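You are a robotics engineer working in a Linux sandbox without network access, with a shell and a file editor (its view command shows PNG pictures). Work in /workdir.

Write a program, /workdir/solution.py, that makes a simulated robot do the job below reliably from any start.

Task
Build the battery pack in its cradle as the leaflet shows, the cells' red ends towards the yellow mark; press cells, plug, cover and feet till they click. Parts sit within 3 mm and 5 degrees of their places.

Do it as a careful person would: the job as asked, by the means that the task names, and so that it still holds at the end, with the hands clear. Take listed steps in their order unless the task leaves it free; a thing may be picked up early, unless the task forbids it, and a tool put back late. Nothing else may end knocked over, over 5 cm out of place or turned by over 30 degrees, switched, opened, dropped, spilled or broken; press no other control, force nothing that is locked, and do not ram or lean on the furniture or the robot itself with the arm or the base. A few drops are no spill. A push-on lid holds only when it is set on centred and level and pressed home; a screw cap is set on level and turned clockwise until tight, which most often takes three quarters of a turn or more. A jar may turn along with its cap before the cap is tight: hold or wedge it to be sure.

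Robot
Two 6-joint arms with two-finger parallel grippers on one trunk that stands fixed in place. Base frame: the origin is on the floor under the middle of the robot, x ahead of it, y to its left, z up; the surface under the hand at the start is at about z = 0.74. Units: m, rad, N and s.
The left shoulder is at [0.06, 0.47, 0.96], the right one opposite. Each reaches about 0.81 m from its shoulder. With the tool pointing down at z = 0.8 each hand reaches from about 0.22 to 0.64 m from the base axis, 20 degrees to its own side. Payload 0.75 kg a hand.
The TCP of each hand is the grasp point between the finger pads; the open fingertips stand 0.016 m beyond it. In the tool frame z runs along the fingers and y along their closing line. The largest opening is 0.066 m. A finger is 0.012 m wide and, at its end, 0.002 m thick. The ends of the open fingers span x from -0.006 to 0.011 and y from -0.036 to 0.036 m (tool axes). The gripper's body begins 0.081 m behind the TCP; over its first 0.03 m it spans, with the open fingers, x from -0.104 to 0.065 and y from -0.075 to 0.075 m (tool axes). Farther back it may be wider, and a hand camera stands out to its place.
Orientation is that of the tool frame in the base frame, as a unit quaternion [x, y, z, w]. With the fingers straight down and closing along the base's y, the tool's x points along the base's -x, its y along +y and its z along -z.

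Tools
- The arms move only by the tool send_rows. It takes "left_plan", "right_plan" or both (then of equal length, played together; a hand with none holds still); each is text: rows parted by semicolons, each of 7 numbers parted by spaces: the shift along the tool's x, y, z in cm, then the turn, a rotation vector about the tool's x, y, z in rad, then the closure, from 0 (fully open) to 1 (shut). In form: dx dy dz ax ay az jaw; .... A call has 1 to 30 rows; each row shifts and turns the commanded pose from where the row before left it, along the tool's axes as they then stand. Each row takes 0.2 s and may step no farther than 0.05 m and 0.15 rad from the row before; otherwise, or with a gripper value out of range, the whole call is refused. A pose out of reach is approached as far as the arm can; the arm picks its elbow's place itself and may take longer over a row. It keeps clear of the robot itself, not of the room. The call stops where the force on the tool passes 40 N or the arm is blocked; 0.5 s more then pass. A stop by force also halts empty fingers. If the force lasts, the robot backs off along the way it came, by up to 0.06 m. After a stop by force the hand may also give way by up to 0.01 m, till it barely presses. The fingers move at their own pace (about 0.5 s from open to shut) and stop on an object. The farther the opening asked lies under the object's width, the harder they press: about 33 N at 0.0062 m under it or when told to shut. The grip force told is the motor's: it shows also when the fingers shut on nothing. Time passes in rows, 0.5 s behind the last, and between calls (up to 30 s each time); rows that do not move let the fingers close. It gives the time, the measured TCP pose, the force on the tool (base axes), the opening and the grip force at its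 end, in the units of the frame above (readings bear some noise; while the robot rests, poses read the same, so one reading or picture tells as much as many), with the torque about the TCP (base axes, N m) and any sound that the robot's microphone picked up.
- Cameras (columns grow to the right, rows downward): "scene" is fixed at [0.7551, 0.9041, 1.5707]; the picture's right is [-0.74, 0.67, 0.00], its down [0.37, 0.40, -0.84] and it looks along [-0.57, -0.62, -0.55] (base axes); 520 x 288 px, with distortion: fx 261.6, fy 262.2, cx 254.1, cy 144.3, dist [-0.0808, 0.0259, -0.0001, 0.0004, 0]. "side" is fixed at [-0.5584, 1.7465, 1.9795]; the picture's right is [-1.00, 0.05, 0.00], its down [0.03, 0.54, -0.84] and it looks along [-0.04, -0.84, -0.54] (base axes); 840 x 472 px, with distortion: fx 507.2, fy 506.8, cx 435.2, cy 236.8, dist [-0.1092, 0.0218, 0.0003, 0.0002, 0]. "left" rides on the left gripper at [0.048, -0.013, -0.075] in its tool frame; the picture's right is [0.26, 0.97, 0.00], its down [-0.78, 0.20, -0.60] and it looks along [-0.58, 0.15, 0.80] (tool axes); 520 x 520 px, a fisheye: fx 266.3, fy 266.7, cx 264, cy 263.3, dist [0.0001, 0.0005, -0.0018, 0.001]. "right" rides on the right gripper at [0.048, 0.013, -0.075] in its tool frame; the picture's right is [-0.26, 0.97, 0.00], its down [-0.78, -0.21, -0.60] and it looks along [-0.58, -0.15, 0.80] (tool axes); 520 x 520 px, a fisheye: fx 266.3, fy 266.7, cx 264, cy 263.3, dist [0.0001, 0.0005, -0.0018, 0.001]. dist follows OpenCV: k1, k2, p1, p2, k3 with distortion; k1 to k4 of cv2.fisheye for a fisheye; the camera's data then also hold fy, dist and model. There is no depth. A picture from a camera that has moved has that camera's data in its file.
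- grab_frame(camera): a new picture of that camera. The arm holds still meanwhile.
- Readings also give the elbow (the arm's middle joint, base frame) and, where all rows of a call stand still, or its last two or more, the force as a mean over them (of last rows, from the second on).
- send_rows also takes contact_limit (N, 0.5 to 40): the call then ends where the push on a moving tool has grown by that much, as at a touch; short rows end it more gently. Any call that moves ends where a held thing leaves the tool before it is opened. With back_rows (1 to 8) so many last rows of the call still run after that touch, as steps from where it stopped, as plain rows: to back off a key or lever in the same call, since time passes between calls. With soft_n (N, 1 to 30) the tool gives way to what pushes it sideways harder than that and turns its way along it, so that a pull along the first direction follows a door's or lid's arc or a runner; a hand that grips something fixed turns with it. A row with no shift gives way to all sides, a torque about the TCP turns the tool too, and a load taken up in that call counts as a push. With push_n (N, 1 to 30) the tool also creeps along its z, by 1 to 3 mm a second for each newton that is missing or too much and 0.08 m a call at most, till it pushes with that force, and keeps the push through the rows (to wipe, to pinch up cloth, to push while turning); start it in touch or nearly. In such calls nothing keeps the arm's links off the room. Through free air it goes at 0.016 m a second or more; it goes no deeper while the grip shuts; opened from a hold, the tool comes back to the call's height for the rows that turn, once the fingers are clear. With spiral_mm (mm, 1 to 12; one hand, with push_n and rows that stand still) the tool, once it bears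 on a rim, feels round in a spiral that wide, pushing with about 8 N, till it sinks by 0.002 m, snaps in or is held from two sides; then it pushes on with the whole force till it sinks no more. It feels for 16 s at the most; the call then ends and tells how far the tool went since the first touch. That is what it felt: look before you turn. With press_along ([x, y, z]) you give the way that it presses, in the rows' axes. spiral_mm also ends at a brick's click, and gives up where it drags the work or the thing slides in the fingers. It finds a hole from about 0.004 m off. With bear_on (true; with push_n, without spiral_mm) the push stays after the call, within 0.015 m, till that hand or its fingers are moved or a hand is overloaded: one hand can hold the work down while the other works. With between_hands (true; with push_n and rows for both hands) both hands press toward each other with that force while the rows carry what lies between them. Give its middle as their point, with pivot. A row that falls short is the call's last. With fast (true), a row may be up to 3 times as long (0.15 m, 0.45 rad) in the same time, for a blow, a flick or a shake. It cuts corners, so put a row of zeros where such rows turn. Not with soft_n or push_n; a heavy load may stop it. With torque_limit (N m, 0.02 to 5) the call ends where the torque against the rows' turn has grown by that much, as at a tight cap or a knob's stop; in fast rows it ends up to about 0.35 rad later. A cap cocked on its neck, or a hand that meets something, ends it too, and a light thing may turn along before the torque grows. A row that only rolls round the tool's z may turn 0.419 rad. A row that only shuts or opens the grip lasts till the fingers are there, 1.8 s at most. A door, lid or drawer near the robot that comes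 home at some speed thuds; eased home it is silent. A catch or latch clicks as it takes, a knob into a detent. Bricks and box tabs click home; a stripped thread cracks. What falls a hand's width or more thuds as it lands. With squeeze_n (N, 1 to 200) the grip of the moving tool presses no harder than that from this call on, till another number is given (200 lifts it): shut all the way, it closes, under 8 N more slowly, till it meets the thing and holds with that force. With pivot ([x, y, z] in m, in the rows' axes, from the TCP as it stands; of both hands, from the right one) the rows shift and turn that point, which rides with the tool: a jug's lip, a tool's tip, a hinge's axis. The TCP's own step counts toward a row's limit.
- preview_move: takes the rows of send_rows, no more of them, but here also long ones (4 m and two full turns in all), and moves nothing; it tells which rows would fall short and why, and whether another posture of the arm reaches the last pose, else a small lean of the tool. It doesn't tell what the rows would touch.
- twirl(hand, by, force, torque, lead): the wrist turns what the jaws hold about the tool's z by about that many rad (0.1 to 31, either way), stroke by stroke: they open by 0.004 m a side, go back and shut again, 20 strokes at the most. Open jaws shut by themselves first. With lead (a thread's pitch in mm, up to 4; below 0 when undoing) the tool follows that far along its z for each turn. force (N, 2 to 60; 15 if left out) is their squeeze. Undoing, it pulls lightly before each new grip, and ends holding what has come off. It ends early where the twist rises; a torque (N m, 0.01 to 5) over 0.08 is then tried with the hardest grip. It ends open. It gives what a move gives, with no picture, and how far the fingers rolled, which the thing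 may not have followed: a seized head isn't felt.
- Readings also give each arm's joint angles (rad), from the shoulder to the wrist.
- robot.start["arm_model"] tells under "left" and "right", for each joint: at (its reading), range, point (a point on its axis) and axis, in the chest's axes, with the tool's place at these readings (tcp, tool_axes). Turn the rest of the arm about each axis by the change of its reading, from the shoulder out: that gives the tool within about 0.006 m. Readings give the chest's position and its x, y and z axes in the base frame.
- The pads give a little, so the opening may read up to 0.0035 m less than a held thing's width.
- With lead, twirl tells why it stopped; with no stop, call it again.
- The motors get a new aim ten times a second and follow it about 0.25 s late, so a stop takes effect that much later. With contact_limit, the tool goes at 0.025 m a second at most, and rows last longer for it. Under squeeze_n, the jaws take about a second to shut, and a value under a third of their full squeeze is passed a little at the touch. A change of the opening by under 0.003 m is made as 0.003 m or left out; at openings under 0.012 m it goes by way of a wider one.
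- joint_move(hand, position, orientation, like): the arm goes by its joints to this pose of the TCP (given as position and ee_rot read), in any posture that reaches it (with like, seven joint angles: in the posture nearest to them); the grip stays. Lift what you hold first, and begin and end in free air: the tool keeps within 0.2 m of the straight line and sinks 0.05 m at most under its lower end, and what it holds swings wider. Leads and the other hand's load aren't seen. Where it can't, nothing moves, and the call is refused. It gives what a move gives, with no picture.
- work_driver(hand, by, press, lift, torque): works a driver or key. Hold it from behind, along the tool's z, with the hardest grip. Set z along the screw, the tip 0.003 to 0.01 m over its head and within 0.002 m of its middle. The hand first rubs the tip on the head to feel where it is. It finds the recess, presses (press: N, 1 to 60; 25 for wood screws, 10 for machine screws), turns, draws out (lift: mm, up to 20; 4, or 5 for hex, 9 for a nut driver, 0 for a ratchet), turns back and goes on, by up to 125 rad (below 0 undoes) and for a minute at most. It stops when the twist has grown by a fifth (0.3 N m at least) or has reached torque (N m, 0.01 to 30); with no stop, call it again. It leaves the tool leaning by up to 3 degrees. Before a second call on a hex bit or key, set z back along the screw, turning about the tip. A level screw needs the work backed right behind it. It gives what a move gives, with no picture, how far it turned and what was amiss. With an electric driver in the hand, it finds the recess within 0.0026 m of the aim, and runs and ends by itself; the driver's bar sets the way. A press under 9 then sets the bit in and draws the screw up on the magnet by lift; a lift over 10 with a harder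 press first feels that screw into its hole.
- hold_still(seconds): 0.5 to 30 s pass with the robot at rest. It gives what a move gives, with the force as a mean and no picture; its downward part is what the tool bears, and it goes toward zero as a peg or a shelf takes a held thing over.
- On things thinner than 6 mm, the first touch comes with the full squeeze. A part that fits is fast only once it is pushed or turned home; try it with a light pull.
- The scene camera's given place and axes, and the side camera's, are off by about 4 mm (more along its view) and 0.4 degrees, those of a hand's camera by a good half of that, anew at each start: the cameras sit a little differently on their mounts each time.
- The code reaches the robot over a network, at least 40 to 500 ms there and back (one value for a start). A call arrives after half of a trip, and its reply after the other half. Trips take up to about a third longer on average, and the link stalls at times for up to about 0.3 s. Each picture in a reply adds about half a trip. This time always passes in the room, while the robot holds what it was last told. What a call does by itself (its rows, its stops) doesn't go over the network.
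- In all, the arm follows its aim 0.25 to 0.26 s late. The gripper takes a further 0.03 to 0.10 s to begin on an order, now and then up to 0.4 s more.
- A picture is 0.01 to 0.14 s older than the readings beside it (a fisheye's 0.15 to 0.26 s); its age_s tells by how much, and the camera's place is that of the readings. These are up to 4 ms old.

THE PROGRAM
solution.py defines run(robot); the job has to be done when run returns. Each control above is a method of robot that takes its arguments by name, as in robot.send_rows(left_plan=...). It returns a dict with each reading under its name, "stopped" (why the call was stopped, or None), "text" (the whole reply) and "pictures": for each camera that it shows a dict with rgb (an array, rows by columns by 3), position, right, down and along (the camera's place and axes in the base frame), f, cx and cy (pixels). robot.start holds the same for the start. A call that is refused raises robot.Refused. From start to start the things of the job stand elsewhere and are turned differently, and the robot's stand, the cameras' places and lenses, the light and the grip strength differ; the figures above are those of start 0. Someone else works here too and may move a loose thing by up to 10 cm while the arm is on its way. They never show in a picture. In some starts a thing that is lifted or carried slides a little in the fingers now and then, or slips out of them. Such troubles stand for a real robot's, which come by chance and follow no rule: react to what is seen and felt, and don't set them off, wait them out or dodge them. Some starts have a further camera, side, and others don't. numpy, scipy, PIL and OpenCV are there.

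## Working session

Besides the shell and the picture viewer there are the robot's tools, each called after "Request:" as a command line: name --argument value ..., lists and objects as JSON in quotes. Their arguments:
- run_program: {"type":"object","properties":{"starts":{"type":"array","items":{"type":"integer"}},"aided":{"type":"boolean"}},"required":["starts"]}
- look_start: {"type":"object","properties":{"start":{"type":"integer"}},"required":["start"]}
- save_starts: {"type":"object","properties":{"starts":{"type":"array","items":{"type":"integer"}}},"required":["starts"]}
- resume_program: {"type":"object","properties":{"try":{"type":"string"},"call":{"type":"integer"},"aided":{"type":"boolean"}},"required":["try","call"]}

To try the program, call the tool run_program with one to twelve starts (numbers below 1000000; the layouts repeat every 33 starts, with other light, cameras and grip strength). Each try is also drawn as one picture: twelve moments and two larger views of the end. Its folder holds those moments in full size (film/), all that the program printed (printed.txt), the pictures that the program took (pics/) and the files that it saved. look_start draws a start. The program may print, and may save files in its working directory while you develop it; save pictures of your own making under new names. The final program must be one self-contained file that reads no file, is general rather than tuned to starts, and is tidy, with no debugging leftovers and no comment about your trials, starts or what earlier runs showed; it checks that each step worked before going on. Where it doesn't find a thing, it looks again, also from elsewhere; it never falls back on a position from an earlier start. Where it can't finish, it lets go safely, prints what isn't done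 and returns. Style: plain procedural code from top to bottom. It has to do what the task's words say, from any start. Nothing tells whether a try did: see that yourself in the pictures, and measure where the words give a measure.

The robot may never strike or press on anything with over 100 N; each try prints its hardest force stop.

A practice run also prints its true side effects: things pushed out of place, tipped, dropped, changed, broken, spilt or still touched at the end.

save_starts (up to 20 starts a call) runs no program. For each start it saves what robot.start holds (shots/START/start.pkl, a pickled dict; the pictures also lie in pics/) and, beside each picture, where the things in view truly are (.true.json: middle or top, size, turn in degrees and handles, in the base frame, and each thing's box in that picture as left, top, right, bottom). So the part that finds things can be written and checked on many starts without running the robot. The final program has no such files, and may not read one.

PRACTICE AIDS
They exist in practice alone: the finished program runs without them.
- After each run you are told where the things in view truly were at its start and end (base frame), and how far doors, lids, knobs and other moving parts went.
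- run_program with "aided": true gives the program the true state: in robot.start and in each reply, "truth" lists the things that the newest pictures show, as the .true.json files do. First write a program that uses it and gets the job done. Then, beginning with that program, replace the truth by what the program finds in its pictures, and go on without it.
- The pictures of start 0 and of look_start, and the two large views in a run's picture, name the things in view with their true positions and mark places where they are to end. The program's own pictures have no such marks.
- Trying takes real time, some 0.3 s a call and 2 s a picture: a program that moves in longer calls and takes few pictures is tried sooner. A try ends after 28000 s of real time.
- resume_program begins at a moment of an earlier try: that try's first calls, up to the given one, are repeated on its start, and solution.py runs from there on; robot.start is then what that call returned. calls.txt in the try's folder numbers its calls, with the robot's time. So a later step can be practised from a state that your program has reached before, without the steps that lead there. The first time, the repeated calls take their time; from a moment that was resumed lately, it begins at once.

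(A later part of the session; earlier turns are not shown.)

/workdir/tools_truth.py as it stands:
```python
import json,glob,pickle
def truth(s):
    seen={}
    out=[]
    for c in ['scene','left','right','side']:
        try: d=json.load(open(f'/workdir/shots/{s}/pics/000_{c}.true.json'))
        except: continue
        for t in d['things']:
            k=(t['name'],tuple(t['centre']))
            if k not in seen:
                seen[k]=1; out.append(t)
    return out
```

```bash
cd /workdir && cat off.py tplan.py show.py && cat dev/miss.py && ls runs | tail -30
```

```text
from lib import *
import lib, pickle
from tools_view import save, grid
np.set_printoptions(linewidth=200, suppress=True, precision=2)
def load_run(path):
    d = pickle.load(open(path + '/log.pkl', 'rb'))
    S.clear(); S.update(d['S'])
    for p in d['pics']:
        p['smooth'] = cv2.GaussianBlur(p['rgb'].astype(np.float32), (0, 0), 0.7)
        p['free'] = free_view(p)
    return d
def gam(im, g=0.5):
    return (255 * (np.clip(im, 0, 255) / 255.0) ** g).astype(np.uint8)
def ortho(p, frame, hx, hy, step, g=1.0, ticks=10, gain=1.0):
    """hx, hy, step in mm; y is up"""
    x, y = np.meshgrid(np.arange(-hx, hx + 1e-9, step), np.arange(hy, -hy - 1e-9, -step))
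    at = pixels(p, apply(inv(eye(p)) @ frame, np.dstack([x, y, 0 * x]) * MM)).astype(np.float32)
    im = gam(cv2.remap(p['rgb'], at, None, cv2.INTER_CUBIC) * gain, g)
    if ticks:
        for t in np.arange(-(hx // ticks) * ticks, hx + 1e-9, ticks):
            u = int(round((t + hx) / step)); cv2.line(im, (u, 0), (u, 14 if t == 0 else 6), (255, 0, 0), 1); cv2.line(im, (u, im.shape[0] - 7), (u, im.shape[0]), (255, 0, 0), 1)
        for t in np.arange(-(hy // ticks) * ticks, hy + 1e-9, ticks):
            v = int(round((hy - t) / step)); cv2.line(im, (0, v), (14 if t == 0 else 6, v), (255, 0, 0), 1); cv2.line(im, (im.shape[1] - 7, v), (im.shape[1], v), (255, 0, 0), 1)
    return im
def overlay(p, X, outline, scale=2, g=1.0, crop=None, agree=None, im=None):
    im = cv2.resize(gam(p['rgb'], g), None, fx=scale, fy=scale, interpolation=cv2.INTER_CUBIC) if im is None else im
    at = (pixels(p, apply(inv(eye(p)) @ X, outline[:, :3])) + 0.5) * scale - 0.5
    for i, a in enumerate(at):
        c = (0, 255, 255) if agree is None or agree[i] else (255, 0, 255)
        cv2.circle(im, (int(a[0] * 16), int(a[1] * 16)), 12, c, -1, cv2.LINE_AA, 4)
    if crop:
        c = at.mean(0).astype(int); h = crop * scale // 2
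        im = np.pad(im, ((h, h), (h, h), (0, 0)))[max(c[1], 0):max(c[1], 0) + 2 * h, max(c[0], 0):max(c[0], 0) + 2 * h]
    return im
def bundle(P, make, params, X, sig_p=2.0, tie=(0.5 * MM, 0.15 * DEG), rounds=(8, 6, 4, 3, 2, 2, 2), common=(0.02, 0.02, 0.002, 0.02, 0.02, 0.1), any_sign=False, least=3.0, boxes=lambda X: ()):
    """make(params dict, viewer) -> outline. Returns params, common pose, per-picture poses"""
    names = list(params); v = np.array([params[n] for n in names], float); v0 = v.copy(); X0 = X.copy()
    n = len(v); E = np.zeros((len(P), 6))
    sp = np.array([sig_p[k] for k in names]) if isinstance(sig_p, dict) else np.full(n, sig_p)
    for radius in rounds:
        N = n + 6 + 6 * len(P)
        pr = np.r_[sp, common, np.tile([tie[0]] * 3 + [tie[1]] * 3, len(P))] ** -2.0
        H = np.diag(pr); g = pr * np.r_[v - v0, untwist(inv(X0) @ X), E.ravel()]; res = []
        for i, p in enumerate(P):
            Xi = X @ twist(E[i]); cam = eye(p); M = inv(cam) @ Xi; viewer = apply(inv(Xi), cam[:3, 3])
            o = make(dict(zip(names, v)), viewer)
            keep = ~hidden(apply(Xi, o[:, :3]), cam[:3, 3], boxes(Xi))
            found, normal, st, iv = find_edges(p, M, o, radius)
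            f = lambda pts: ((pixels(p, pts) - found) * normal).sum(1)
            pts = apply(M, o[:, :3]); miss = f(pts)
            slope = np.stack([f(pts + d * 1e-5) - miss for d in M[:3, :3].T], 1) / 1e-5
            J = np.zeros((len(o), N)); Jp = np.hstack([slope, np.cross(o[:, :3], slope)])
            J[:, n:n + 6] = Jp; J[:, n + 6 + 6 * i:n + 12 + 6 * i] = Jp
            for k in range(n):
                for dlt in (1e-3, -1e-3):
                    w = v.copy(); w[k] += dlt; o2 = make(dict(zip(names, w)), viewer)
                    if o2.shape == o.shape: J[:, k] = (f(apply(M, o2[:, :3])) - miss) / dlt; break
            w = keep * iv * np.clip(st / least - 1, 0, 1) / (1 + (miss / (0.3 * radius)) ** 2) ** 2 / (0.45 * radius) ** 2
            H += J.T @ (J * w[:, None]); g += J.T @ (w * miss); res += list(miss[(w > 0) & (np.abs(miss) < 2)])
        st = -np.linalg.solve(H, g); v = v + st[:n]; X = X @ twist(st[n:n + 6]); E += st[n + 6:].reshape(-1, 6)
    sd = np.sqrt(np.diag(np.linalg.inv(H)))[:n]
    print({k: f'{a:.2f}±{b:.2f}' for k, a, b in zip(names, v, sd)}, 'rms', round(float(np.std(res)), 2), len(res), 'pose', X[:3, 3] * 1000, rotvec(X[:3, :3]) / DEG)
    print('scatter', E.std(0) * np.r_[[1000] * 3, [1 / DEG] * 3])
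    return dict(zip(names, v)), X, [X @ twist(e) for e in E]
def stack(P, Xs, frame, hx, hy, step, near=60, g=0.6, gain=1.5, ticks=5):
    acc = 0; ws = 1e-9
    x, y = np.meshgrid(np.arange(-hx, hx + 1e-9, step), np.arange(hy, -hy - 1e-9, -step))
    for p, X in zip(P, Xs):
        L = apply(frame, np.dstack([x, y, 0 * x]) * MM); v = apply(inv(X), eye(p)[:3, 3])
        at = pixels(p, apply(inv(eye(p)) @ X, L)).astype(np.float32)
        w = cv2.remap(p['free'], at, None, cv2.INTER_LINEAR) * np.exp(-(np.linalg.norm(L[..., :2] - v[:2], axis=-1) / MM / near) ** 4)
        acc = acc + cv2.remap(p['rgb'].astype(np.float32), at, None, cv2.INTER_CUBIC) * w[..., None]; ws = ws + w
    im = gam(acc / ws[..., None] * gain, g)
    for t in np.arange(-(hx // ticks) * ticks, hx + 1e-9, ticks):
        u = int(round((t + hx) / step)); cv2.line(im, (u, 0), (u, 14 if t == 0 else 6), (255, 0, 0), 1); cv2.line(im, (u, im.shape[0] - 7), (u, im.shape[0]), (255, 0, 0), 1)
    for t in np.arange(-(hy // ticks) * ticks, hy + 1e-9, ticks):
        v = int(round((hy - t) / step)); cv2.line(im, (0, v), (14 if t == 0 else 6, v), (255, 0, 0), 1); cv2.line(im, (im.shape[1] - 7, v), (im.shape[1], v), (255, 0, 0), 1)
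    return im
def plot(series, w=480, h=260, title='', dots=False, ylim=None):
    im = np.full((h, w, 3), 255, np.uint8)
    xs = np.concatenate([s[0] for s in series]); ys = np.concatenate([s[1] for s in series])
    x0, x1 = xs.min(), xs.max(); y0, y1 = ylim or (ys.min(), ys.max())
    f = lambda x, y: (int(30 + (x - x0) / (x1 - x0 + 1e-9) * (w - 40)), int(h - 15 - (y - y0) / (y1 - y0 + 1e-9) * (h - 35)))
    if y0 < 0 < y1: cv2.line(im, f(x0, 0), f(x1, 0), (200, 200, 200))
    if x0 < 0 < x1: cv2.line(im, f(0, y0), f(0, y1), (200, 200, 200))
    for (x, y), c in zip(series, [(0, 0, 0), (220, 0, 0), (0, 0, 230), (0, 160, 0), (200, 0, 200), (0, 170, 170)] * 3):
        pts = [f(a, b) for a, b in zip(x, y)]
        if dots:
            for p in pts: cv2.circle(im, p, 2, c, -1)
        else: cv2.polylines(im, [np.int32(pts)], False, c, 1, cv2.LINE_AA)
    cv2.putText(im, f'{title} y {y0:.1f}..{y1:.1f} x {x0:.1f}..{x1:.1f}', (30, 12), 0, 0.42, (0, 0, 0))
    return im
from off import *
from tools_truth import truth
import time,sys
def fake_world(s):
    T=truth(s%33); S.clear(); S['things']=[]; S['failed']=[]
    g=lambda n:[t for t in T if t['name']==n]
    h=g('cell holder'); b=g('protection board')[0]
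    L=g('leaflet'); drive=g('laptop drive'); fan=g('dusty fan')
    dx,dy=(np.array(drive[0]['centre'][:2])-[0.492,0.275]) if drive else (np.array(fan[0]['centre'][:2])-[0.447,-0.57])
    S['cradle']=lying(0.493+dx,-0.10+dy,CRADLE_TOP,-np.pi/2)
    add=lambda k,X,p=False:S['things'].append(dict(kind=k,pose=X,placed=p))
    add('cradle',S['cradle'],True)
    at=lambda t,z:lying(*t['centre'][:2],z,t['yaw']*DEG)
    for t in h: add('holder',at(t,TABLE))
    add('board',at(b,0.744)); add('shell',at(g('battery shell')[0],TABLE)@shift(-0.009)); add('cover',at(g('battery cover')[0],TABLE))
    for t in g('battery cell'): add('cell',at(t,t['centre'][2]))
    for t in g('rubber foot'): add('foot',at(t,TABLE))
    for t in g('plug block'): add('plug',at(t,0.748)@pose(rz(np.pi*(s//33%2==0))@ry(-np.pi/2)))
    x,y=MAP[...,0]-dx,MAP[...,1]-dy; H=np.zeros(x.shape,np.float32)
    lx,ly,ya=(L[0]['centre'][0]-dx,L[0]['centre'][1]-dy,(L[0]['yaw']+90)*DEG) if L else (0.75,-0.14,0)
    u=(x-lx)*np.cos(ya)+(y-ly)*np.sin(ya)+0.105; v=-(x-lx)*np.sin(ya)+(y-ly)*np.cos(ya)
    H=np.where((u>0)&(abs(v)<0.22),np.minimum(0.015+1.8*u,0.27),H)
    H=np.where((np.hypot(x-0.492,y-0.275)<0.05),0.12,H); H=np.where(np.hypot(x-.447,y+.57)<0.04,0.03,H); H=np.where((y<-0.64)|(y>0.25)&(x>0.6),0.08,H)
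    S['strangers']=H.astype(np.float32); S['bare']=(H==0)&(x>0.255)&((y<0.2)|(x>0.42))
def simulate(s):
    fake_world(s); out=[]; t0=time.time()
    def do(things,seats,park=False):
        for k in range(4):
            p=plan_seating(things,seats,park)
            if not np.isfinite(p['cost']): out.append(things[0]['kind']+':FAIL'); things[0]['placed']=True; return 0
            lean=lambda M:int(np.degrees(np.arccos(min(1,-(M@p['grasp'])[2,2]))))
            out.append(f"{things[0]['kind'][:2]}{'>' if p['spot'] else ':'}{p['hand'][0].upper()}{p['cost']:.0f}({lean(p['from'])},{lean(p['to'])})")
            p['thing']['pose']=p['rest'] if p['spot'] else seats[p['seat']]
            if park: return
            if not p['spot']: p['thing']['placed']=True; return p['seat']
    sh=S['cradle']@SHELL_SEAT
    while True:
        w=[t for t in known('cell',False) if in_the_way(t)]
        if not w: break
        do(w,[sh@FAR_ROW[1]],True)
    do(known('shell'),[sh])
    for kind,row in (('cell',FAR_ROW),('cell',NEAR_ROW),('board',[BOARD_SEAT]),('plug',[PLUG_SEAT]),('cover',[COVER_SEAT]),('foot',FOOT_SEATS)):
        seats=[sh@x for x in row]
        while seats and known(kind,False): seats.pop(do(known(kind,False),seats) or 0)
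    print(s,(S['cradle'][:2,3]*100).round(),' '.join(out),round(time.time()-t0),flush=True)
for s in sys.argv[1:]: simulate(int(s))
"""./py show.py run idx[,idx..] [scale] [cols] : pictures with the fits drawn"""
from off import *
import sys
def pic_with_fits(d, i, scale=1.0, g=0.7, fits=True):
    p = d['pics'][i]
    im = cv2.resize(gam(p['rgb'], g), None, fx=scale, fy=scale, interpolation=cv2.INTER_CUBIC)
    for f in d['fits'] if fits else ():
        if f['pics'] == [i] and hasattr(lib, f['shape']):
            X = f['pose']; cam = eye(p); o = getattr(lib, f['shape'])(apply(inv(X), cam[:3, 3]))
            o = o[~hidden(apply(X, o[:, :3]), cam[:3, 3], f['boxes'])]
            if len(o) < 2: continue
            found, normal, st, free = find_edges(p, inv(cam) @ X, o, 2)
            miss = ((pixels(p, apply(inv(cam) @ X, o[:, :3])) - found) * normal).sum(1)
            im = overlay(p, X, o[free], scale, im=im, agree=((st > 3) & (abs(miss) < 1))[free])
    cv2.putText(im, str(i), (5, 20), 0, 0.7, (255, 255, 0), 2)
    return im
if __name__ == '__main__':
    d = load_run(sys.argv[1]); sc = float(sys.argv[3]) if len(sys.argv) > 3 else 1.0
    ims = [pic_with_fits(d, abs(int(i)), sc, fits=not i.startswith('-'))[:int(430 * sc)] for i in sys.argv[2].split(',')]
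    save('a', grid(ims, int(sys.argv[4]) if len(sys.argv) > 4 else 3))


np.set_printoptions(linewidth=200, suppress=True, precision=0)
def move(hand, *targets, pace=0.035, free=True):
    path = aims(hand, targets, pace)
    r = send({hand: path})
    goal, lead = S['goal'][hand]; q = read_joints(hand)
    Q = np.array([joints(hand, M) for M in path])
    print(hand[0], len(path), 'miss', (goal - q) * 1000, 'mm', (forward(hand, goal)[0] - read_pose(hand))[:3, 3] * 1000, 'lead', lead, 'aim-q', (Q[-1] - q) * 1000, f'q1max {Q[:, 1].max():.2f} q2min {Q[:, 2].min():.2f}', r['stopped'])
    if np.abs(goal - q).max() > 0.015:
        send({hand: [S['aim'][hand]] * 5}); print('    later', (goal - read_joints(hand)) * 1000)
    return True
def run(robot):
    begin(robot)
    find_cradle(overview())
    refine_calibration()
    for hand in HANDS:
        move(hand, rest_pose(hand)); anchor(hand); move(hand, shift(z=0.03) @ rest_pose(hand), rest_pose(hand))
009_start3
010_start0
010_start1
010_start10
010_start19
010_start2
010_start22
010_start27
010_start5
011_start0
012_start0
012_start1
013_start0
014_start0
015_start0
015_start1
015_start2
016_start0
017_start0
017_start1
017_start2
017_start3
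017_start4
017_start5
017_start6
017_start7
017_start8
017_start9
018_start0
018_start8
```

```bash
cd /workdir && for s in 0 1 2 3 4 5 6 7 8 9; do echo "== $s"; cat runs/017_start$s/printed.txt | tail -3 | cut -c1-300; done; cat runs/018_start0/printed.txt | cut -c1-200; grep -n "PLAN foot" -A40 runs/017_start1/notes.txt | cut -c1-170 | head -90
```

```text
== 0
                           ^^^^^^^^^^^^^^^^^^^^^^^^^^^^^^^^^^^
Exception: too many surveys
anchor anchor anchor S1116112 S1116112 anchor S1116112 sh- sh+ ce+ ce+ ce+ ce+ ce+ anchor S1116112 anchor S1115112 ce- S1115112 S1115112 S1115112 cpu 262
== 1
anchor S1116112 sh+ ce+ ce+ ce+ ce+ ce+ ce+ bo+ S1116112 pl+ slip S1116112 co+ slip tips+ fo+ S1116112 tips+ fo+ cpu 214
== 2
                           ^^^^^^^^^^^^^^^^^^^^^^^^^^^^^^^^^^^
Exception: too many surveys
anchor anchor S1116112 anchor sh+ ce+ ce+ ce+ ce+ ce+ ce+ bo+ pl+ co+ fo- anchor S1116111 STOP anchor STOP tips+ fo+ S1116111 S1116111 S1116111 S1116111 S1116111 S1116111 cpu 247
== 3
== 4
anchor anchor S1116112 sh+ ce+ ce+ tips+ ce+ ce+ ce+ ce+ bo+ S1116112 pl+ co+ STOP tips+ fo+ anchor S1116112 fo+ cpu 233
== 5
anchor anchor anchor S1116112 anchor S1116112 sh- sh- sh+ ce+ ce+ ce+ ce+ ce+ slip S1116112 ce- ce+ bo+ S1116112 pl+ co+ fo+ STOP tips+ fo+ cpu 273
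== 6
S1116112 sh+ ce+ ce+ ce+ ce+ ce+ anchor ce+ bo+ S1116112 pl+ co+ fo+ fo+ cpu 219
== 7
                           ^^^^^^^^^^^^^^^^^^^^^^^^^^^^^^^^^^^
Exception: too many surveys
anchor anchor S1116112 anchor S1016112 sh- S1016112 S1016112 S1016112 S1016112 S1016112 S1016112 cpu 94
== 8
                           ^^^^^^^^^^^^^^^^^^^^^^^^^^^^^^^^^^^
Exception: too many surveys
anchor anchor S1116112 slip S1116112 anchor S1116112 sh+ ce+ ce+ ce+ ce+ ce+ STOP tips+ ce+ bo+ anchor anchor anchor S1116112 anchor anchor S1116112 anchor S1116112 pl+ anchor S1106112 co- S1106112 cpu 261
== 9
anchor S1116112 sh+ ce+ ce+ S1116112 ce+ ce+ ce+ ce+ bo+ pl+ tips+ co+ tips+ fo+ tips+ fo+ cpu 200
r 13 miss [  3.  10. -11.   0.  15.   4.] mm [-0.  1.  1.] lead [-1. -1.  1. -1.  1. -1.] aim-q [  0. -21.  -3.  -2.  13.   1.] q1max 0.61 q2min 0.95 None
    later [  3.  10. -12.   0.  15.   5.]
l 13 miss [  1. -16. -12.   1.  -0.   1.] mm [ 3. -2. 15.] lead [-1.  1. -1.  1. -1. -1.] aim-q [ -2.  -8. -14.   4.  -8.  -2.] q1max 0.86 q2min 0.82 None
    later [  1. -18.  -9.   1.   2.   3.]
r 3 miss [  4.  -7. -13.   3.   8.   1.] mm [2. 2. 5.] lead [-1.  1. -1. -1.  1.  1.] aim-q [  1.   1. -15.   0.   6.   4.] q1max -0.44 q2min 2.27 None
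l 22 miss [  1. -16. -17.  -4.  11.   5.] mm [ 2. -3. 16.] lead [ 1. -1.  1. -1. -1.  1.] aim-q [  3. -47.  -9.  -7.   4.   8.] q1max 1.02 q2min 0.55 None
    later [  0. -15. -18.  -4.  11.   5.]
l 34 miss [ -2. -17. -16.   6.  10.  -3.] mm [ 2. -3. 16.] lead [-1. -1.  1.  1. -1. -1.] aim-q [ -5. -48.  -8.   9.   3.  -6.] q1max 1.06 q2min 0.55 None
    later [ -2. -16. -17.   6.  10.  -2.]
l 16 miss [ 4.  9.  3. -1. -1.  9.] mm [-0.  1. -3.] lead [ 1. -1.  1.  1.  1.  1.] aim-q [  7. -22.  10.   1.  -3.  12.] q1max 0.72 q2min 1.13 None
r 20 miss [ -3. -15.  -8.  13.   6. -11.] mm [ 3.  2. 10.] lead [-1.  1. -1.  1. -1. -1.] aim-q [ -5.  -7. -10.  15.  -2. -14.] q1max 0.40 q2min 1.77 None
    later [ -3. -16.  -5.  13.   4. -12.]
r 32 miss [ -1. -11.  -9.   1.   7.   1.] mm [2. 1. 8.] lead [ 1. -1.  1. -1. -1.  1.] aim-q [  2. -42.  -2.  -2.  -0.   4.] q1max 0.66 q2min 1.25 None
l 3 miss [ 2. -6. -4. -4. -0.  4.] mm [ 1. -0.  2.] lead [ 0.  1. -1.  1.  0.  1.] aim-q [ 2.  2. -5. -1. -4.  7.] q1max -0.44 q2min 2.27 None
l 5 miss [-3.  4. -9.  2.  2. -2.] mm [ 2. -1.  2.] lead [ 1.  1.  1. -1. -1.  1.] aim-q [-0. 12. -1. -1. -5.  1.] q1max -0.44 q2min 2.19 None
r 12 miss [ 7. 13. -3.  2.  5.  3.] mm [-0.  2. -2.] lead [-1. -1.  1. -1.  1. -1.] aim-q [  4. -18.   5.  -1.   2.  -0.] q1max 0.42 q2min 1.59 None
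r 5 miss [ 3. -7. -2.  0. -3.  1.] mm [1. 1. 2.] lead [ 1.  1.  1.  1. -1.  1.] aim-q [  5.   1.   6.   3. -10.   4.] q1max -0.44 q2min 2.18 None
275:[697|118] PLAN foot right seat1 cost 0.3 lean 11 11 from [428.3 -75.2 738.3] to [492.3 -23.7 770.1]
276-[702|119]  track True [ 0.5 -0.   0.1  0.  -0.   0.4] 49 0.82
277-[705|119]  settle [-0.8  0.4  0.1] [ 0.4 -0.4 -0. ]
278-[705|120]  track True [ 0.8  0.3 -0.4  0.   0.  -0.6] 42 0.70
279-[710|120]  settle [0.2 0.4 0.7] [ 0.   0.  -0.1]
280-[715|120]  settle [-0.7 -0.9 -1. ] [-0.1  0.2 -0.2]
281-[718|121]  grip True [-0.4 -0.1  3.4 -0.3 -0.3  0.1] [(29, 0.76), (19, 0.51), (37, 0.97), (17, 0.47)] w 12.3
282-[718|121] TAKE True [-4.6  0.1  3.   4.2  0.   2.5]
283-[724|122]  grip True [-0.  -0.1  0.1 -0.5  0.3  0.1] [(1, 0.03), (37, 0.97), (18, 0.55), (37, 0.97)] w 12.3
284-[724|122]  station [-0.2  0.4  1.4 -0.  -0.   0.1] [(77, 0.99), (0, 0.0)]
285-[725|122]  settle [-0.   0.5 -0.2] [-0.1 -0.1 -0. ]
286-[725|123]  grip True [-0.1 -0.   0.5 -0.5  0.5  0.1] [(2, 0.05), (38, 1.0), (13, 0.33), (37, 0.97)] w 12.3
287-[725|123]  station [-0.   0.6  1.2  0.  -0.   0.1] [(75, 0.97), (0, 0.0)]
288-[728|123]  settle [-0.1 -0.8  0. ] [-0.3  0.1 -0. ]
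289-[732|123]   push 3 [-0.5  0.2  3.6] 10.2
290-[733|123]   push 8 [-0.6  0.4  3.4] 15.6
291-[735|123]   push 14 [-0.7  0.5  3.2] 20.8
292-[736|123]   push 20 [-0.6  0.7  3.1] 28.1
293-[738|123]   push 26 [-0.6  0.4  3.1] 30.6
294-[738|123] LOWER in
295-[742|123]   STOP stopped in row 4 (right hand): the held thing left the tool; the commanded pose is now the measured one
296-[745|124]  station [ 0.   0.1  1.6 -0.  -0.   0. ] [(138, 0.99), (8, 0.67)]
297-[745|124]  offset [ 0.1 -0.4  6.7  1.   2.2  0. ] 60 1.00
298-[752|124]  settle [-0.6  0.8 -1.6] [ 0.  -0.   0.1]
299-[756|124]   push 4 [-0.4  0.8 15.3] 10.4
300-[757|124]   push 10 [ 0.1  1.1 14.6] 16.3
301-[759|124]   SAID heard: snap
302-[759|124]   push 16 [-0.2  0.9 14. ] 23.5
303-[762|124] TIPS True
304-[762|124] PUT foot True
305:[762|124] PLAN foot right spot cost 3.4 lean 23 24 from [583.9 -61.5 738.7] to [ 300. -150.  740.]
306-[773|125]  track True [ 0.5 -0.4 -0.1  0.  -0.   0.9] 48 0.80
307-[776|125]  settle [-1.2 -1.7 -5.5] [-0.6  0.6 -0.5]
308-[776|126]  track True [-0.3 -0.2 -0.1  0.  -0.  -1.3] 49 0.82
309-[777|126]  settle [ 0.5 -0.1  2. ] [0.1 0.1 0.1]
310-[780|126]  settle [-0.2  1.8  0.3] [ 0.2 -0.  -0. ]
311-[784|127]  grip True [ 0.2 -0.1  4.1  0.2  0.2  0.1] [(17, 0.49), (19, 0.51), (25, 0.68), (19, 0.51)] w 21.7
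312-[784|127] TAKE True [-0.3 -4.2  4.2 -0.2  4.3  1.9]
313-[792|128]  grip True [ 0.1  0.1 -0.6 -0.   0.   0.1] [(34, 0.94), (11, 0.31), (34, 0.97), (11, 0.31)] w 21.7
314-[801|129]  track False [-0.2  1.4 -0.2 -0.   0.   0.1] 29 0.48
315-[819|137] SURVEY 1116112
316:[826|137] PLAN foot left seat0 cost 1.1 lean 24 24 from [ 301.4 -148.6  738.5] to [492.6 132.3 770.1]
317-[832|138]  track True [ 0.3  1.2 -0.9 -0.   0.  -0.6] 42 0.70
318-[834|138]  settle [ 1.1 -1.5  2.9] [ 0.1 -0.1 -0.4]
319-[834|139]  track True [ 0.5  0.  -1.9 -0.   0.  -0. ] 54 0.90
320-[837|139]  settle [ 0.5 -0.3  0.7] [-0.2 -0.3  0.2]
321-[843|139]  settle [-0.1 -0.7  1.6] [-0.1  0.1 -0.1]
322-[846|140]  grip True [ 0.5  0.   5.6  0.5 -3.6  0.1] [(26, 0.68), (13, 0.33), (36, 0.97), (13, 0.33)] w 12.3
323-[846|140] TAKE True [-4.8  0.   4.5  3.6 -0.   1.7]
324-[852|141]  grip True [-0.   0.2  0.2  0.  -0.1  0.1] [(8, 0.22), (36, 0.97), (8, 0.22), (35, 0.95)] w 12.7
325-[852|141]  station [ 0.4 -0.3  1.  -0.  -0.1 -0.2] [(93, 1.0), (0, 0.0)]
326-[856|141]  settle [ 0.8 -0.5 -0. ] [-0.1  0.1  0. ]
327-[856|142]  grip True [ 0.   0.1 -0.1  0.1 -0.1  0.1] [(10, 0.28), (34, 0.92), (14, 0.4), (35, 0.92)] w 12.7
328-[856|142]  station [ 0.3 -0.3  1.  -0.  -0.1 -0.2] [(88, 1.0), (0, 0.0)]
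329-[862|142]  settle [ 2.2  0.4 -0.5] [-0.2 -0.4  0.4]
330-[865|142]   push 3 [1.7 0.7 5.5] 7.0
331-[866|142]   push 8 [1.6 0.8 5.3] 12.0
332-[868|142]   push 14 [1.6 0.9 5.1] 19.7
333-[870|142]   push 20 [1.6 1.  4.9] 25.7
334-[872|142]   push 26 [1.6 0.9 4.7] 31.7
335-[872|142] LOWER in
336-[877|143]  station [ 0.3 -0.1  0.8 -0.   0.  -0.2] [(127, 1.0), (0, 0.0)]
337-[877|143]  offset [-0.5 -0.6  6.7 -0.   1.3 -1.3] 60 1.00
338-[888|143]  settle [-0.1  0.4 -0.3] [-0.3  0.  -0.1]
339-[892|143]   push 4 [ 1.1 -2.3 15.5] 10.5
340-[893|143]   SAID heard: snap
341-[893|143]   push 10 [ 1.  -2.5 14.2] 14.7
342-[896|143] TIPS True
343-[896|143] PUT foot True
```

```bash
cd /workdir && grep -h "SAID" runs/017_*/notes.txt | cut -d' ' -f2- | sort | uniq -c; for s in 1 5 8; do echo == $s; grep -n -B4 -A4 "left the tool" runs/017_start$s/notes.txt | cut -c1-170 | head -12; done; grep -h " grip " runs/017_*/notes.txt | awk '{print}' | python3 -c "
import sys,re
for l in sys.stdin:
    v=[float(x) for x in re.search(r'(True|False) \[(.*?)\]',l).group(2).split()]
    if 'False' in l or max(abs(x) for x in v[:3])>2.5 or max(abs(x) for x in v[3:])>3: print(l.strip()[:150])
"; head -5 runs/017_start5/calls.txt | cut -c1-250
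```

```text
     76   SAID heard: snap
    349   SAID stops so far: 1, the hardest at 40 N
      4   SAID stops so far: 1, the hardest at 41 N
     33   SAID stops so far: 2, the hardest at 40 N
== 1
246-[610|103]  settle [-0.6 -0.7  3.9] [ 0.1 -0.   0. ]
247-[610|104]  track True [ 0.1 -0.3 -0.  -0.1 -0.   0. ] 181 0.99
248-[612|104]  settle [-1.1  0.5 -0.8] [ 0.1 -0.   0.1]
249-[613|104]  settle [-1.2 -0.7 -1.3] [-0.1  0.3  0.1]
250:[618|104]   STOP stopped in row 5 (right hand): the held thing left the tool; the commanded pose is now the measured one
251-[648|112] SURVEY 1116112
252-[656|112] TAKE False 
253-[656|112] PLAN cover right seat0 cost 1.7 lean 30 29 from [ 439.7 -170.4  740. ] to [492.5  54.3 753.9]
254-[660|113]  track True [-0.5 -0.6  1.6 -0.2 -0.1 -0.1] 184 1.00
--
291-[735|123]   push 14 [-0.7  0.5  3.2] 20.8
292-[736|123]   push 20 [-0.6  0.7  3.1] 28.1
== 5
197-[538|82]  settle [ 0.5 -0.5 -2.1] [ 0.  -0.1  0.1]
198-[544|82]  settle [-0.6  0.3  0.1] [ 0.1 -0.1  0.1]
199-[547|83]  grip True [ 0.3  0.1  0.9 -0.   0.1 -0.4] [(54, 1.0), (52, 0.96)] w 16.9
200-[547|83] TAKE True [-0.8 -0.1 -3.7 -9.1 -0.1 -0.6]
201:[552|83]   STOP stopped in row 18 (right hand): the held thing left the tool; the commanded pose is now the measured one
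202-[576|91] SURVEY 1116112
203-[580|91] PUT cell False
204-[580|91] PLAN cell right seat0 cost 3.6 lean 29 18 from [ 658.3 -128.8  750. ] to [479.  -19.4 758.4]
205-[586|92]  track True [ 0.2 -0.5  0.1  0.  -0.1  0.7] 85 1.00
== 8
16-[118|17]  settle [-0.9  1.  -1.1] [-0.   0.2 -0. ]
17-[118|18]  track True [ 0.1 -0.   0.6  0.  -0.8 -0. ] 85 1.00
18-[120|18]  settle [-0.6  0.6 -1.7] [ 0.3  0.  -0.1]
19-[123|18]  settle [ 0.9 -0.3  1. ] [ 0.1 -0.1 -0.1]
20:[127|18]   STOP stopped in row 5 (left hand): the held thing left the tool; the commanded pose is now the measured one
21-[152|26] SURVEY 1116112
22-[167|26] TAKE False 
23-[167|26] PLAN cell left spot cost 2.3 lean 12 11 from [441.1  92.6 754.3] to [645. 300. 749.]
24-[180|27]  track True [-0.4  0.1  0.4  0.   1.3  0. ] 80 0.94
[440|65]  grip True [-0.4  0.2  1.6 -0.   3.6 -0.5] [(37, 0.66), (49, 0.89)] w 16.8
[161|30]  grip True [-0.2 -0.  -3.  -0.2  2.7 -0. ] [(120, 0.45), (228, 0.86)] w 57.3
[417|72]  grip False [0. 0. 0. 0. 0. 0.] [(33, 0.41), (32, 0.4)] w 0.4
[475|79]  grip False [0. 0. 0. 0. 0. 0.] [(1, 0.02), (25, 0.4)] w 39.1
[718|121]  grip True [-0.4 -0.1  3.4 -0.3 -0.3  0.1] [(29, 0.76), (19, 0.51), (37, 0.97), (17, 0.47)] w 12.3
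[784|127]  grip True [ 0.2 -0.1  4.1  0.2  0.2  0.1] [(17, 0.49), (19, 0.51), (25, 0.68), (19, 0.51)] w 21.7
[846|140]  grip True [ 0.5  0.   5.6  0.5 -3.6  0.1] [(26, 0.68), (13, 0.33), (36, 0.97), (13, 0.33)] w 12.3
[538|71]  grip False [0. 0. 0. 0. 0. 0.] [(27, 0.33), (33, 0.41)] w 2.9
[419|65]  grip True [-2.9  0.3  0.4 -0.   0.5 -0.9] [(20, 0.45), (44, 1.0)] w 17.1
[509|79]  grip False [0. 0. 0. 0. 0. 0.] [(18, 0.31), (17, 0.29)] w 39.1
[772|116]  grip True [0.4 0.1 4.5 2.  0.3 1.1] [(0, 0.0), (14, 0.48), (26, 0.55), (38, 1.0)] w 22.1
[880|129]  grip True [-0.1  0.3  5.2  0.2  0.8  0. ] [(22, 0.63), (2, 0.06), (31, 0.86), (2, 0.06)] w 12.4
[652|101]  grip False [0. 0. 0. 0. 0. 0.] [(28, 0.43), (27, 0.42)] w 0.4
[1011|153]  grip True [1.5 0.2 3.1 0.1 0.  0.3] [(20, 0.56), (11, 0.31), (20, 0.56), (31, 0.82)] w 12.4
[455|71]  grip False [0. 0. 0. 0. 0. 0.] [(24, 0.35), (24, 0.36)] w 0.5
[520|80]  grip False [0. 0. 0. 0. 0. 0.] [(24, 0.41), (25, 0.42)] w 39.3
[496|71]  grip True [-0.2 -0.  -2.2 -0.   5.2  0.1] [(35, 0.62), (54, 0.96)] w 16.7
[949|129]  grip False [0. 0. 0. 0. 0. 0.] [(25, 0.41), (25, 0.41)] w 39.1
[1030|143]  grip False [0. 0. 0. 0. 0. 0.] [(9, 0.15), (12, 0.2)] w 39.1
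[704|99]  grip True [-0.3 -0.2  1.5 -0.1 -3.6  0.2] [(0, 0.0), (29, 0.81), (11, 0.28), (37, 1.0)] w 12.9
[759|103]  grip True [ 0.   0.7 -3.3 -1.3 -0.1  0.7] [(19, 0.53), (5, 0.11), (26, 0.87), (8, 0.17)] w 22.2
[763|104]  grip True [-0.3 -0.8  3.7  1.8 -0.   0.5] [(10, 0.33), (11, 0.37), (10, 0.33), (33, 0.77)] w 22.2
[766|105]  grip True [ 0.5  0.1  4.4 -0.8  0.2  0.2] [(0, 0.0), (29, 0.64), (10, 0.33), (44, 1.0)] w 22.6
1 0.9 s joint_move
2 1.9 s joint_move
3 3.9 s send_rows
4 4.2 s grab_frame
5 4.7 s grab_frame
```

```bash
cd /workdir && cat > tpush.py <<'E'
import sys,re,glob
rows=[]
for f in sorted(glob.glob(f'runs/{sys.argv[1]}_*/notes.txt')):
    kind=None; st=[0,0,0]; cur=None
    for l in open(f):
        l=l.split('] ',1)[1].strip()
        num=lambda s:[float(x) for x in re.search(r'\[(.*?)\]',s).group(1).split()]
        if l.startswith('PLAN'): w=l.split(); kind=w[1]; lean=w[8] if len(w)>8 else ''; hand=w[2][0]; cur=None
        elif l.startswith('station'): st=num(l)[:3]; cur=None
        elif l.startswith('push'):
            v=num(l); v=[a-b for a,b in zip(v,st)]
            if cur is None: cur=dict(run=f.split('/')[1][9:],kind=kind,lean=hand+lean,first=v,z=[]); rows.append(cur)
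            cur['z'].append(f"{float(l.split()[1]):.0f}:{v[2]:.1f}"); cur['last']=v
        elif l.startswith(('LOWER','TIPS')):
            if cur is None: cur=dict(run=f.split('/')[1][9:],kind=kind,lean=hand+lean,first=[0,0,0],last=[0,0,0],z=[]); rows.append(cur)
            cur['res']=l; cur=None
for k in sys.argv[2].split(','):
    for r in rows:
        if r['kind']==k: print(k,r['run'],r['lean'],'xy %.1f %.1f -> %.1f %.1f'%(*r['first'][:2],*r['last'][:2]),' '.join(r['z']),r.get('res'))
E
python3 tpush.py 017 shell,board,plug,cover,foot; python3 tpush.py 017 cell | cut -c6-
```

```text
shell 0 l36 xy -7.2 -2.2 -> -9.6 -3.3 3:3.4 8:3.3 LOWER jammed
shell 0 l36 xy 0.0 0.0 -> 0.0 0.0  LOWER lost
shell 0 r6 xy -2.2 0.0 -> -2.1 0.1 3:3.2 8:2.4 LOWER in
shell 1 l6 xy -0.2 -0.1 -> -0.3 0.3 3:0.2 8:0.4 LOWER in
shell 2 l6 xy 0.5 0.0 -> 0.5 0.0 3:-0.1 8:-0.6 LOWER in
shell 3 r11 xy -3.1 3.7 -> -3.1 3.7 3:9.4 LOWER jammed
shell 3 r11 xy -3.7 6.3 -> -1.9 4.2 3:16.8 8:8.7 LOWER jammed
shell 3 r11 xy -3.1 1.1 -> -1.8 -0.2 3:4.4 8:-0.3 LOWER in
shell 4 l6 xy -0.2 0.2 -> -0.2 0.2 3:-0.4 8:-0.5 LOWER in
shell 5 r0 xy -1.1 1.1 -> -1.2 1.2 3:1.8 8:1.5 LOWER in
shell 5 r0 xy -0.4 0.2 -> -0.4 0.3 3:0.1 8:0.1 LOWER in
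shell 6 l18 xy 0.3 0.1 -> 0.3 0.2 3:0.3 8:0.2 LOWER in
shell 8 l0 xy 2.6 1.9 -> 2.3 0.8 3:6.1 8:2.9 LOWER in
shell 9 l0 xy -0.7 -0.2 -> -0.6 -0.2 3:-0.3 8:-0.5 LOWER in
board 1 l0 xy 0.3 0.0 -> 0.4 0.4 3:1.4 8:0.8 LOWER in
board 2 l0 xy 1.0 -0.3 -> 1.4 0.4 3:0.9 8:0.9 LOWER in
board 4 l6 xy 0.5 0.1 -> 0.5 0.2 3:0.6 8:0.2 LOWER in
board 5 r0 xy -1.2 0.5 -> -1.5 0.8 3:0.2 8:-0.1 LOWER in
board 6 l18 xy -0.1 0.6 -> 0.0 0.7 3:5.0 8:4.7 LOWER jammed
board 6 l18 xy 0.4 1.2 -> -0.7 0.6 3:4.0 8:-0.3 LOWER in
board 8 l6 xy -0.2 -0.7 -> -0.0 -0.3 3:-0.3 8:-0.5 LOWER in
board 9 l0 xy 1.7 1.2 -> 0.9 0.4 3:8.3 8:3.9 LOWER in
plug 1 r6 xy 1.0 -0.3 -> 0.5 -0.1 3:1.9 8:1.3 14:0.5 LOWER clicked
plug 2 r6 xy 0.2 0.3 -> 0.4 -0.3 3:1.6 8:1.6 14:0.6 LOWER clicked
plug 4 r6 xy -0.8 -0.1 -> -0.8 0.0 3:6.6 8:6.5 LOWER jammed
plug 4 r6 xy -2.2 0.8 -> -1.9 1.5 3:6.5 8:6.4 LOWER jammed
plug 4 r6 xy 0.9 1.1 -> 1.2 1.5 3:2.1 8:1.9 14:1.0 LOWER clicked
plug 5 r0 xy -0.6 0.0 -> -0.6 0.1 3:2.0 8:1.8 14:1.5 20:0.6 LOWER clicked
plug 6 r0 xy -0.6 0.4 -> -0.9 0.5 3:1.8 8:0.5 LOWER clicked
plug 8 r6 xy 0.7 0.0 -> 0.2 0.1 3:2.4 8:1.1 LOWER clicked
plug 9 r6 xy 0.9 0.4 -> 1.2 0.5 3:2.1 8:1.5 14:0.7 LOWER clicked
cover 1 r29 xy -0.2 0.3 -> -0.6 0.9 3:2.3 8:2.0 14:1.0 LOWER clicked
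cover 2 r29 xy -0.7 2.2 -> -1.1 2.1 3:7.9 8:7.2 LOWER jammed
cover 2 r29 xy 0.4 0.4 -> 1.2 -0.7 3:6.3 8:0.4 LOWER clicked
cover 4 r29 xy 0.6 0.5 -> 0.9 1.1 3:2.1 8:1.6 14:0.4 LOWER clicked
cover 5 r0 xy 0.7 0.2 -> 0.5 0.3 3:4.2 8:1.3 14:0.2 LOWER clicked
cover 6 r18 xy -0.4 0.4 -> -1.0 0.4 3:1.3 8:1.1 14:0.1 LOWER clicked
cover 9 r29 xy -1.3 0.0 -> -1.8 -0.3 3:5.7 8:5.5 14:4.4 20:3.6 26:3.3 LOWER in
cover 9 r29 xy 1.1 0.5 -> -45.6 -0.7 4:21.4 10:21.1 16:21.0 22:18.9 28:18.7 4:20.8 10:20.5 16:19.6 22:16.1 TIPS True
foot 1 r11 xy -0.5 -0.4 -> -0.6 -0.2 3:2.4 8:2.2 14:2.0 20:1.9 26:1.9 LOWER in
foot 1 r11 xy -0.4 0.7 -> -0.2 0.8 4:13.7 10:13.0 16:12.4 TIPS True
foot 1 l24 xy 1.4 1.0 -> 1.3 1.2 3:4.5 8:4.3 14:4.1 20:3.9 26:3.7 LOWER in
foot 1 l24 xy 0.8 -2.2 -> 0.7 -2.4 4:14.7 10:13.4 TIPS True
foot 2 r11 xy -1.9 0.9 -> -3.0 0.9 3:1.7 8:1.4 14:1.3 20:1.1 26:0.7 LOWER in
foot 2 r18 xy -2.2 4.0 -> -2.3 4.6 3:13.6 8:13.4 LOWER jammed
foot 2 r18 xy 0.8 -0.5 -> 0.7 -0.3 3:1.1 8:0.9 14:0.9 20:0.6 26:1.8 LOWER in
foot 2 r18 xy 0.3 0.4 -> 1.0 -0.6 4:15.5 10:14.4 16:14.2 22:14.0 28:15.1 TIPS True
foot 4 r24 xy 0.4 0.8 -> 0.6 1.2 3:5.8 8:5.6 14:5.4 20:5.3 26:5.0 LOWER in
foot 4 r24 xy 1.4 1.1 -> 2.0 0.1 4:16.0 10:15.1 16:14.9 22:16.3 TIPS True
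foot 4 l0 xy 0.1 0.3 -> 0.5 1.0 3:0.4 8:0.0 14:-0.8 LOWER clicked
foot 5 r0 xy -0.1 -0.6 -> 0.1 -0.1 3:0.9 8:0.7 14:-0.7 LOWER clicked
foot 5 r18 xy -1.2 0.1 -> -1.4 0.2 3:0.4 8:0.1 14:0.1 20:0.0 26:0.1 LOWER in
foot 5 r18 xy -0.2 0.9 -> -1.0 2.9 4:14.6 10:14.2 16:14.0 22:14.0 28:13.6 4:15.7 10:14.3 16:14.1 22:14.0 28:14.8 TIPS True
foot 6 r0 xy -0.5 -0.3 -> -0.2 -0.3 3:0.2 8:-1.1 LOWER clicked
foot 6 l11 xy 0.3 0.0 -> 0.1 -0.7 3:1.1 8:-0.6 14:-1.3 LOWER clicked
foot 9 l0 xy 0.4 0.5 -> 0.7 1.1 3:1.9 8:1.4 14:1.0 20:0.8 26:0.7 LOWER in
foot 9 l0 xy 0.7 0.7 -> 1.0 1.1 4:13.9 10:12.4 TIPS True
foot 9 l24 xy 1.5 1.3 -> 2.0 1.6 3:3.5 8:3.0 14:3.1 20:2.9 26:2.6 LOWER in
foot 9 l24 xy 1.3 0.8 -> 1.2 0.6 4:14.1 10:12.6 TIPS True
0 r6 xy -0.3 -0.4 -> 0.1 -1.2 3:5.4 8:1.2 LOWER clicked
0 r0 xy 0.1 -0.4 -> 0.3 -1.1 3:6.0 8:2.3 LOWER clicked
0 r18 xy 0.1 0.5 -> 0.8 -0.4 3:5.8 8:1.7 LOWER clicked
0 r6 xy -0.9 0.0 -> -0.7 -0.3 3:6.3 8:2.3 LOWER clicked
0 r0 xy 0.2 -0.3 -> 0.3 -1.2 3:5.6 8:2.6 14:0.0 LOWER clicked
1 l0 xy 0.6 0.8 -> 0.4 0.2 3:7.4 8:2.8 LOWER clicked
1 l7 xy 1.1 0.1 -> 1.2 0.3 3:2.6 8:0.5 LOWER clicked
1 r15 xy -0.3 0.3 -> 0.5 -0.8 3:6.1 8:1.0 LOWER clicked
1 l0 xy 0.2 0.4 -> 0.0 0.2 3:5.2 8:1.2 LOWER clicked
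1 l0 xy 0.0 0.9 -> 0.0 0.6 3:5.3 8:1.7 14:0.0 LOWER clicked
1 r11 xy -1.1 1.5 -> -1.0 1.3 3:5.1 8:1.2 LOWER clicked
2 l7 xy 1.2 0.2 -> 0.4 -0.3 3:5.3 8:0.0 LOWER clicked
2 r15 xy 0.6 0.9 -> 0.8 0.1 3:5.7 8:0.5 LOWER clicked
2 l6 xy 0.9 0.8 -> 1.0 0.1 3:6.4 8:1.5 LOWER clicked
2 l0 xy 0.6 0.7 -> 0.3 -0.2 3:5.6 8:0.0 LOWER clicked
2 r11 xy 1.3 0.9 -> 2.3 -0.7 3:7.0 8:1.1 LOWER clicked
2 l6 xy 1.0 0.5 -> 0.2 -0.2 3:6.6 8:2.8 14:0.4 LOWER clicked
3 r9 xy -1.2 0.6 -> -1.0 -0.6 3:6.0 8:1.1 LOWER clicked
3 r0 xy -0.7 0.6 -> -0.9 -0.2 3:7.6 8:2.6 LOWER clicked
3 r24 xy -0.1 -0.5 -> -0.2 -0.8 3:4.8 8:2.3 LOWER clicked
3 r6 xy 0.2 -0.9 -> 0.0 -0.9 3:2.0 8:-1.7 LOWER clicked
3 r24 xy -0.8 0.8 -> -0.6 -0.1 3:5.5 8:0.9 LOWER clicked
4 l7 xy 0.9 0.6 -> 0.3 -0.5 3:6.7 8:2.3 LOWER clicked
4 l0 xy 0.5 -0.5 -> -0.1 -0.5 3:7.1 8:5.2 14:-0.3 LOWER clicked
4 r15 xy 0.4 2.7 -> 0.6 2.3 3:5.0 8:2.9 14:2.6 20:2.0 26:1.9 LOWER in
4 r15 xy -2.9 0.7 -> -3.7 -1.0 4:15.1 10:11.4 TIPS True
4 l0 xy -0.2 0.2 -> -0.1 0.2 3:3.5 8:0.5 LOWER clicked
4 l0 xy 0.0 0.4 -> -0.5 -0.2 3:5.1 8:-0.6 LOWER clicked
4 r11 xy 1.1 0.3 -> 1.8 -0.7 3:5.2 8:0.9 LOWER clicked
5 r0 xy -1.2 0.3 -> -0.6 -0.5 3:6.0 8:1.4 LOWER clicked
5 r0 xy -0.7 0.2 -> -0.3 0.0 3:5.9 8:3.3 14:-0.3 LOWER clicked
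5 r15 xy -0.8 -0.2 -> -0.8 -0.2 3:4.5 8:1.3 LOWER clicked
5 r0 xy -0.7 1.6 -> -0.2 1.5 3:6.5 8:2.9 14:0.1 LOWER clicked
5 r0 xy -0.6 1.2 -> -0.6 0.6 3:5.8 8:1.2 LOWER clicked
5 r18 xy -1.5 1.3 -> -1.4 0.5 3:5.9 8:0.6 LOWER clicked
6 l15 xy -0.6 0.0 -> -0.6 0.3 3:2.7 8:0.2 LOWER clicked
6 l7 xy -0.1 -0.1 -> -0.5 0.2 3:2.6 8:0.4 LOWER clicked
6 r7 xy -0.8 1.2 -> -0.4 0.4 3:5.0 8:0.7 LOWER clicked
6 l0 xy -1.2 -0.7 -> -1.3 -0.7 3:3.2 8:0.9 LOWER clicked
6 r0 xy -0.6 0.6 -> 0.2 0.0 3:6.3 8:1.7 LOWER clicked
6 r13 xy -0.9 0.8 -> -0.9 0.3 3:5.0 8:0.7 LOWER clicked
8 l7 xy 0.5 1.0 -> 0.1 0.2 3:6.1 8:1.0 LOWER clicked
8 r15 xy 0.2 0.5 -> 0.3 -0.2 3:4.9 8:0.7 LOWER clicked
8 l9 xy 0.6 0.9 -> 0.3 0.0 3:7.4 8:3.0 14:0.2 LOWER clicked
8 l6 xy 0.7 0.9 -> 0.4 0.4 3:6.8 8:1.6 LOWER clicked
8 l6 xy 0.6 1.2 -> 0.2 0.2 3:5.8 8:0.9 LOWER clicked
8 r9 xy -1.1 0.8 -> 1.4 -0.7 3:8.0 8:5.6 14:2.6 20:-3.5 26:-3.7 LOWER in
8 r9 xy -0.3 1.5 -> 3.2 -1.7 4:22.3 10:12.9 16:10.2 TIPS True
9 l0 xy 0.1 0.1 -> -0.3 -0.7 3:6.2 8:2.0 LOWER clicked
9 l0 xy 0.8 1.8 -> 0.2 0.3 3:5.3 8:-0.1 LOWER clicked
9 l0 xy 0.5 -0.3 -> 0.5 -0.6 3:4.7 8:0.9 LOWER clicked
9 l0 xy -0.4 0.1 -> -0.7 -0.3 3:6.0 8:1.7 LOWER clicked
9 r11 xy 0.0 0.9 -> 1.0 0.2 3:5.5 8:0.1 LOWER clicked
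9 l11 xy 0.8 0.9 -> 0.4 0.2 3:6.0 8:1.6 LOWER clicked
```

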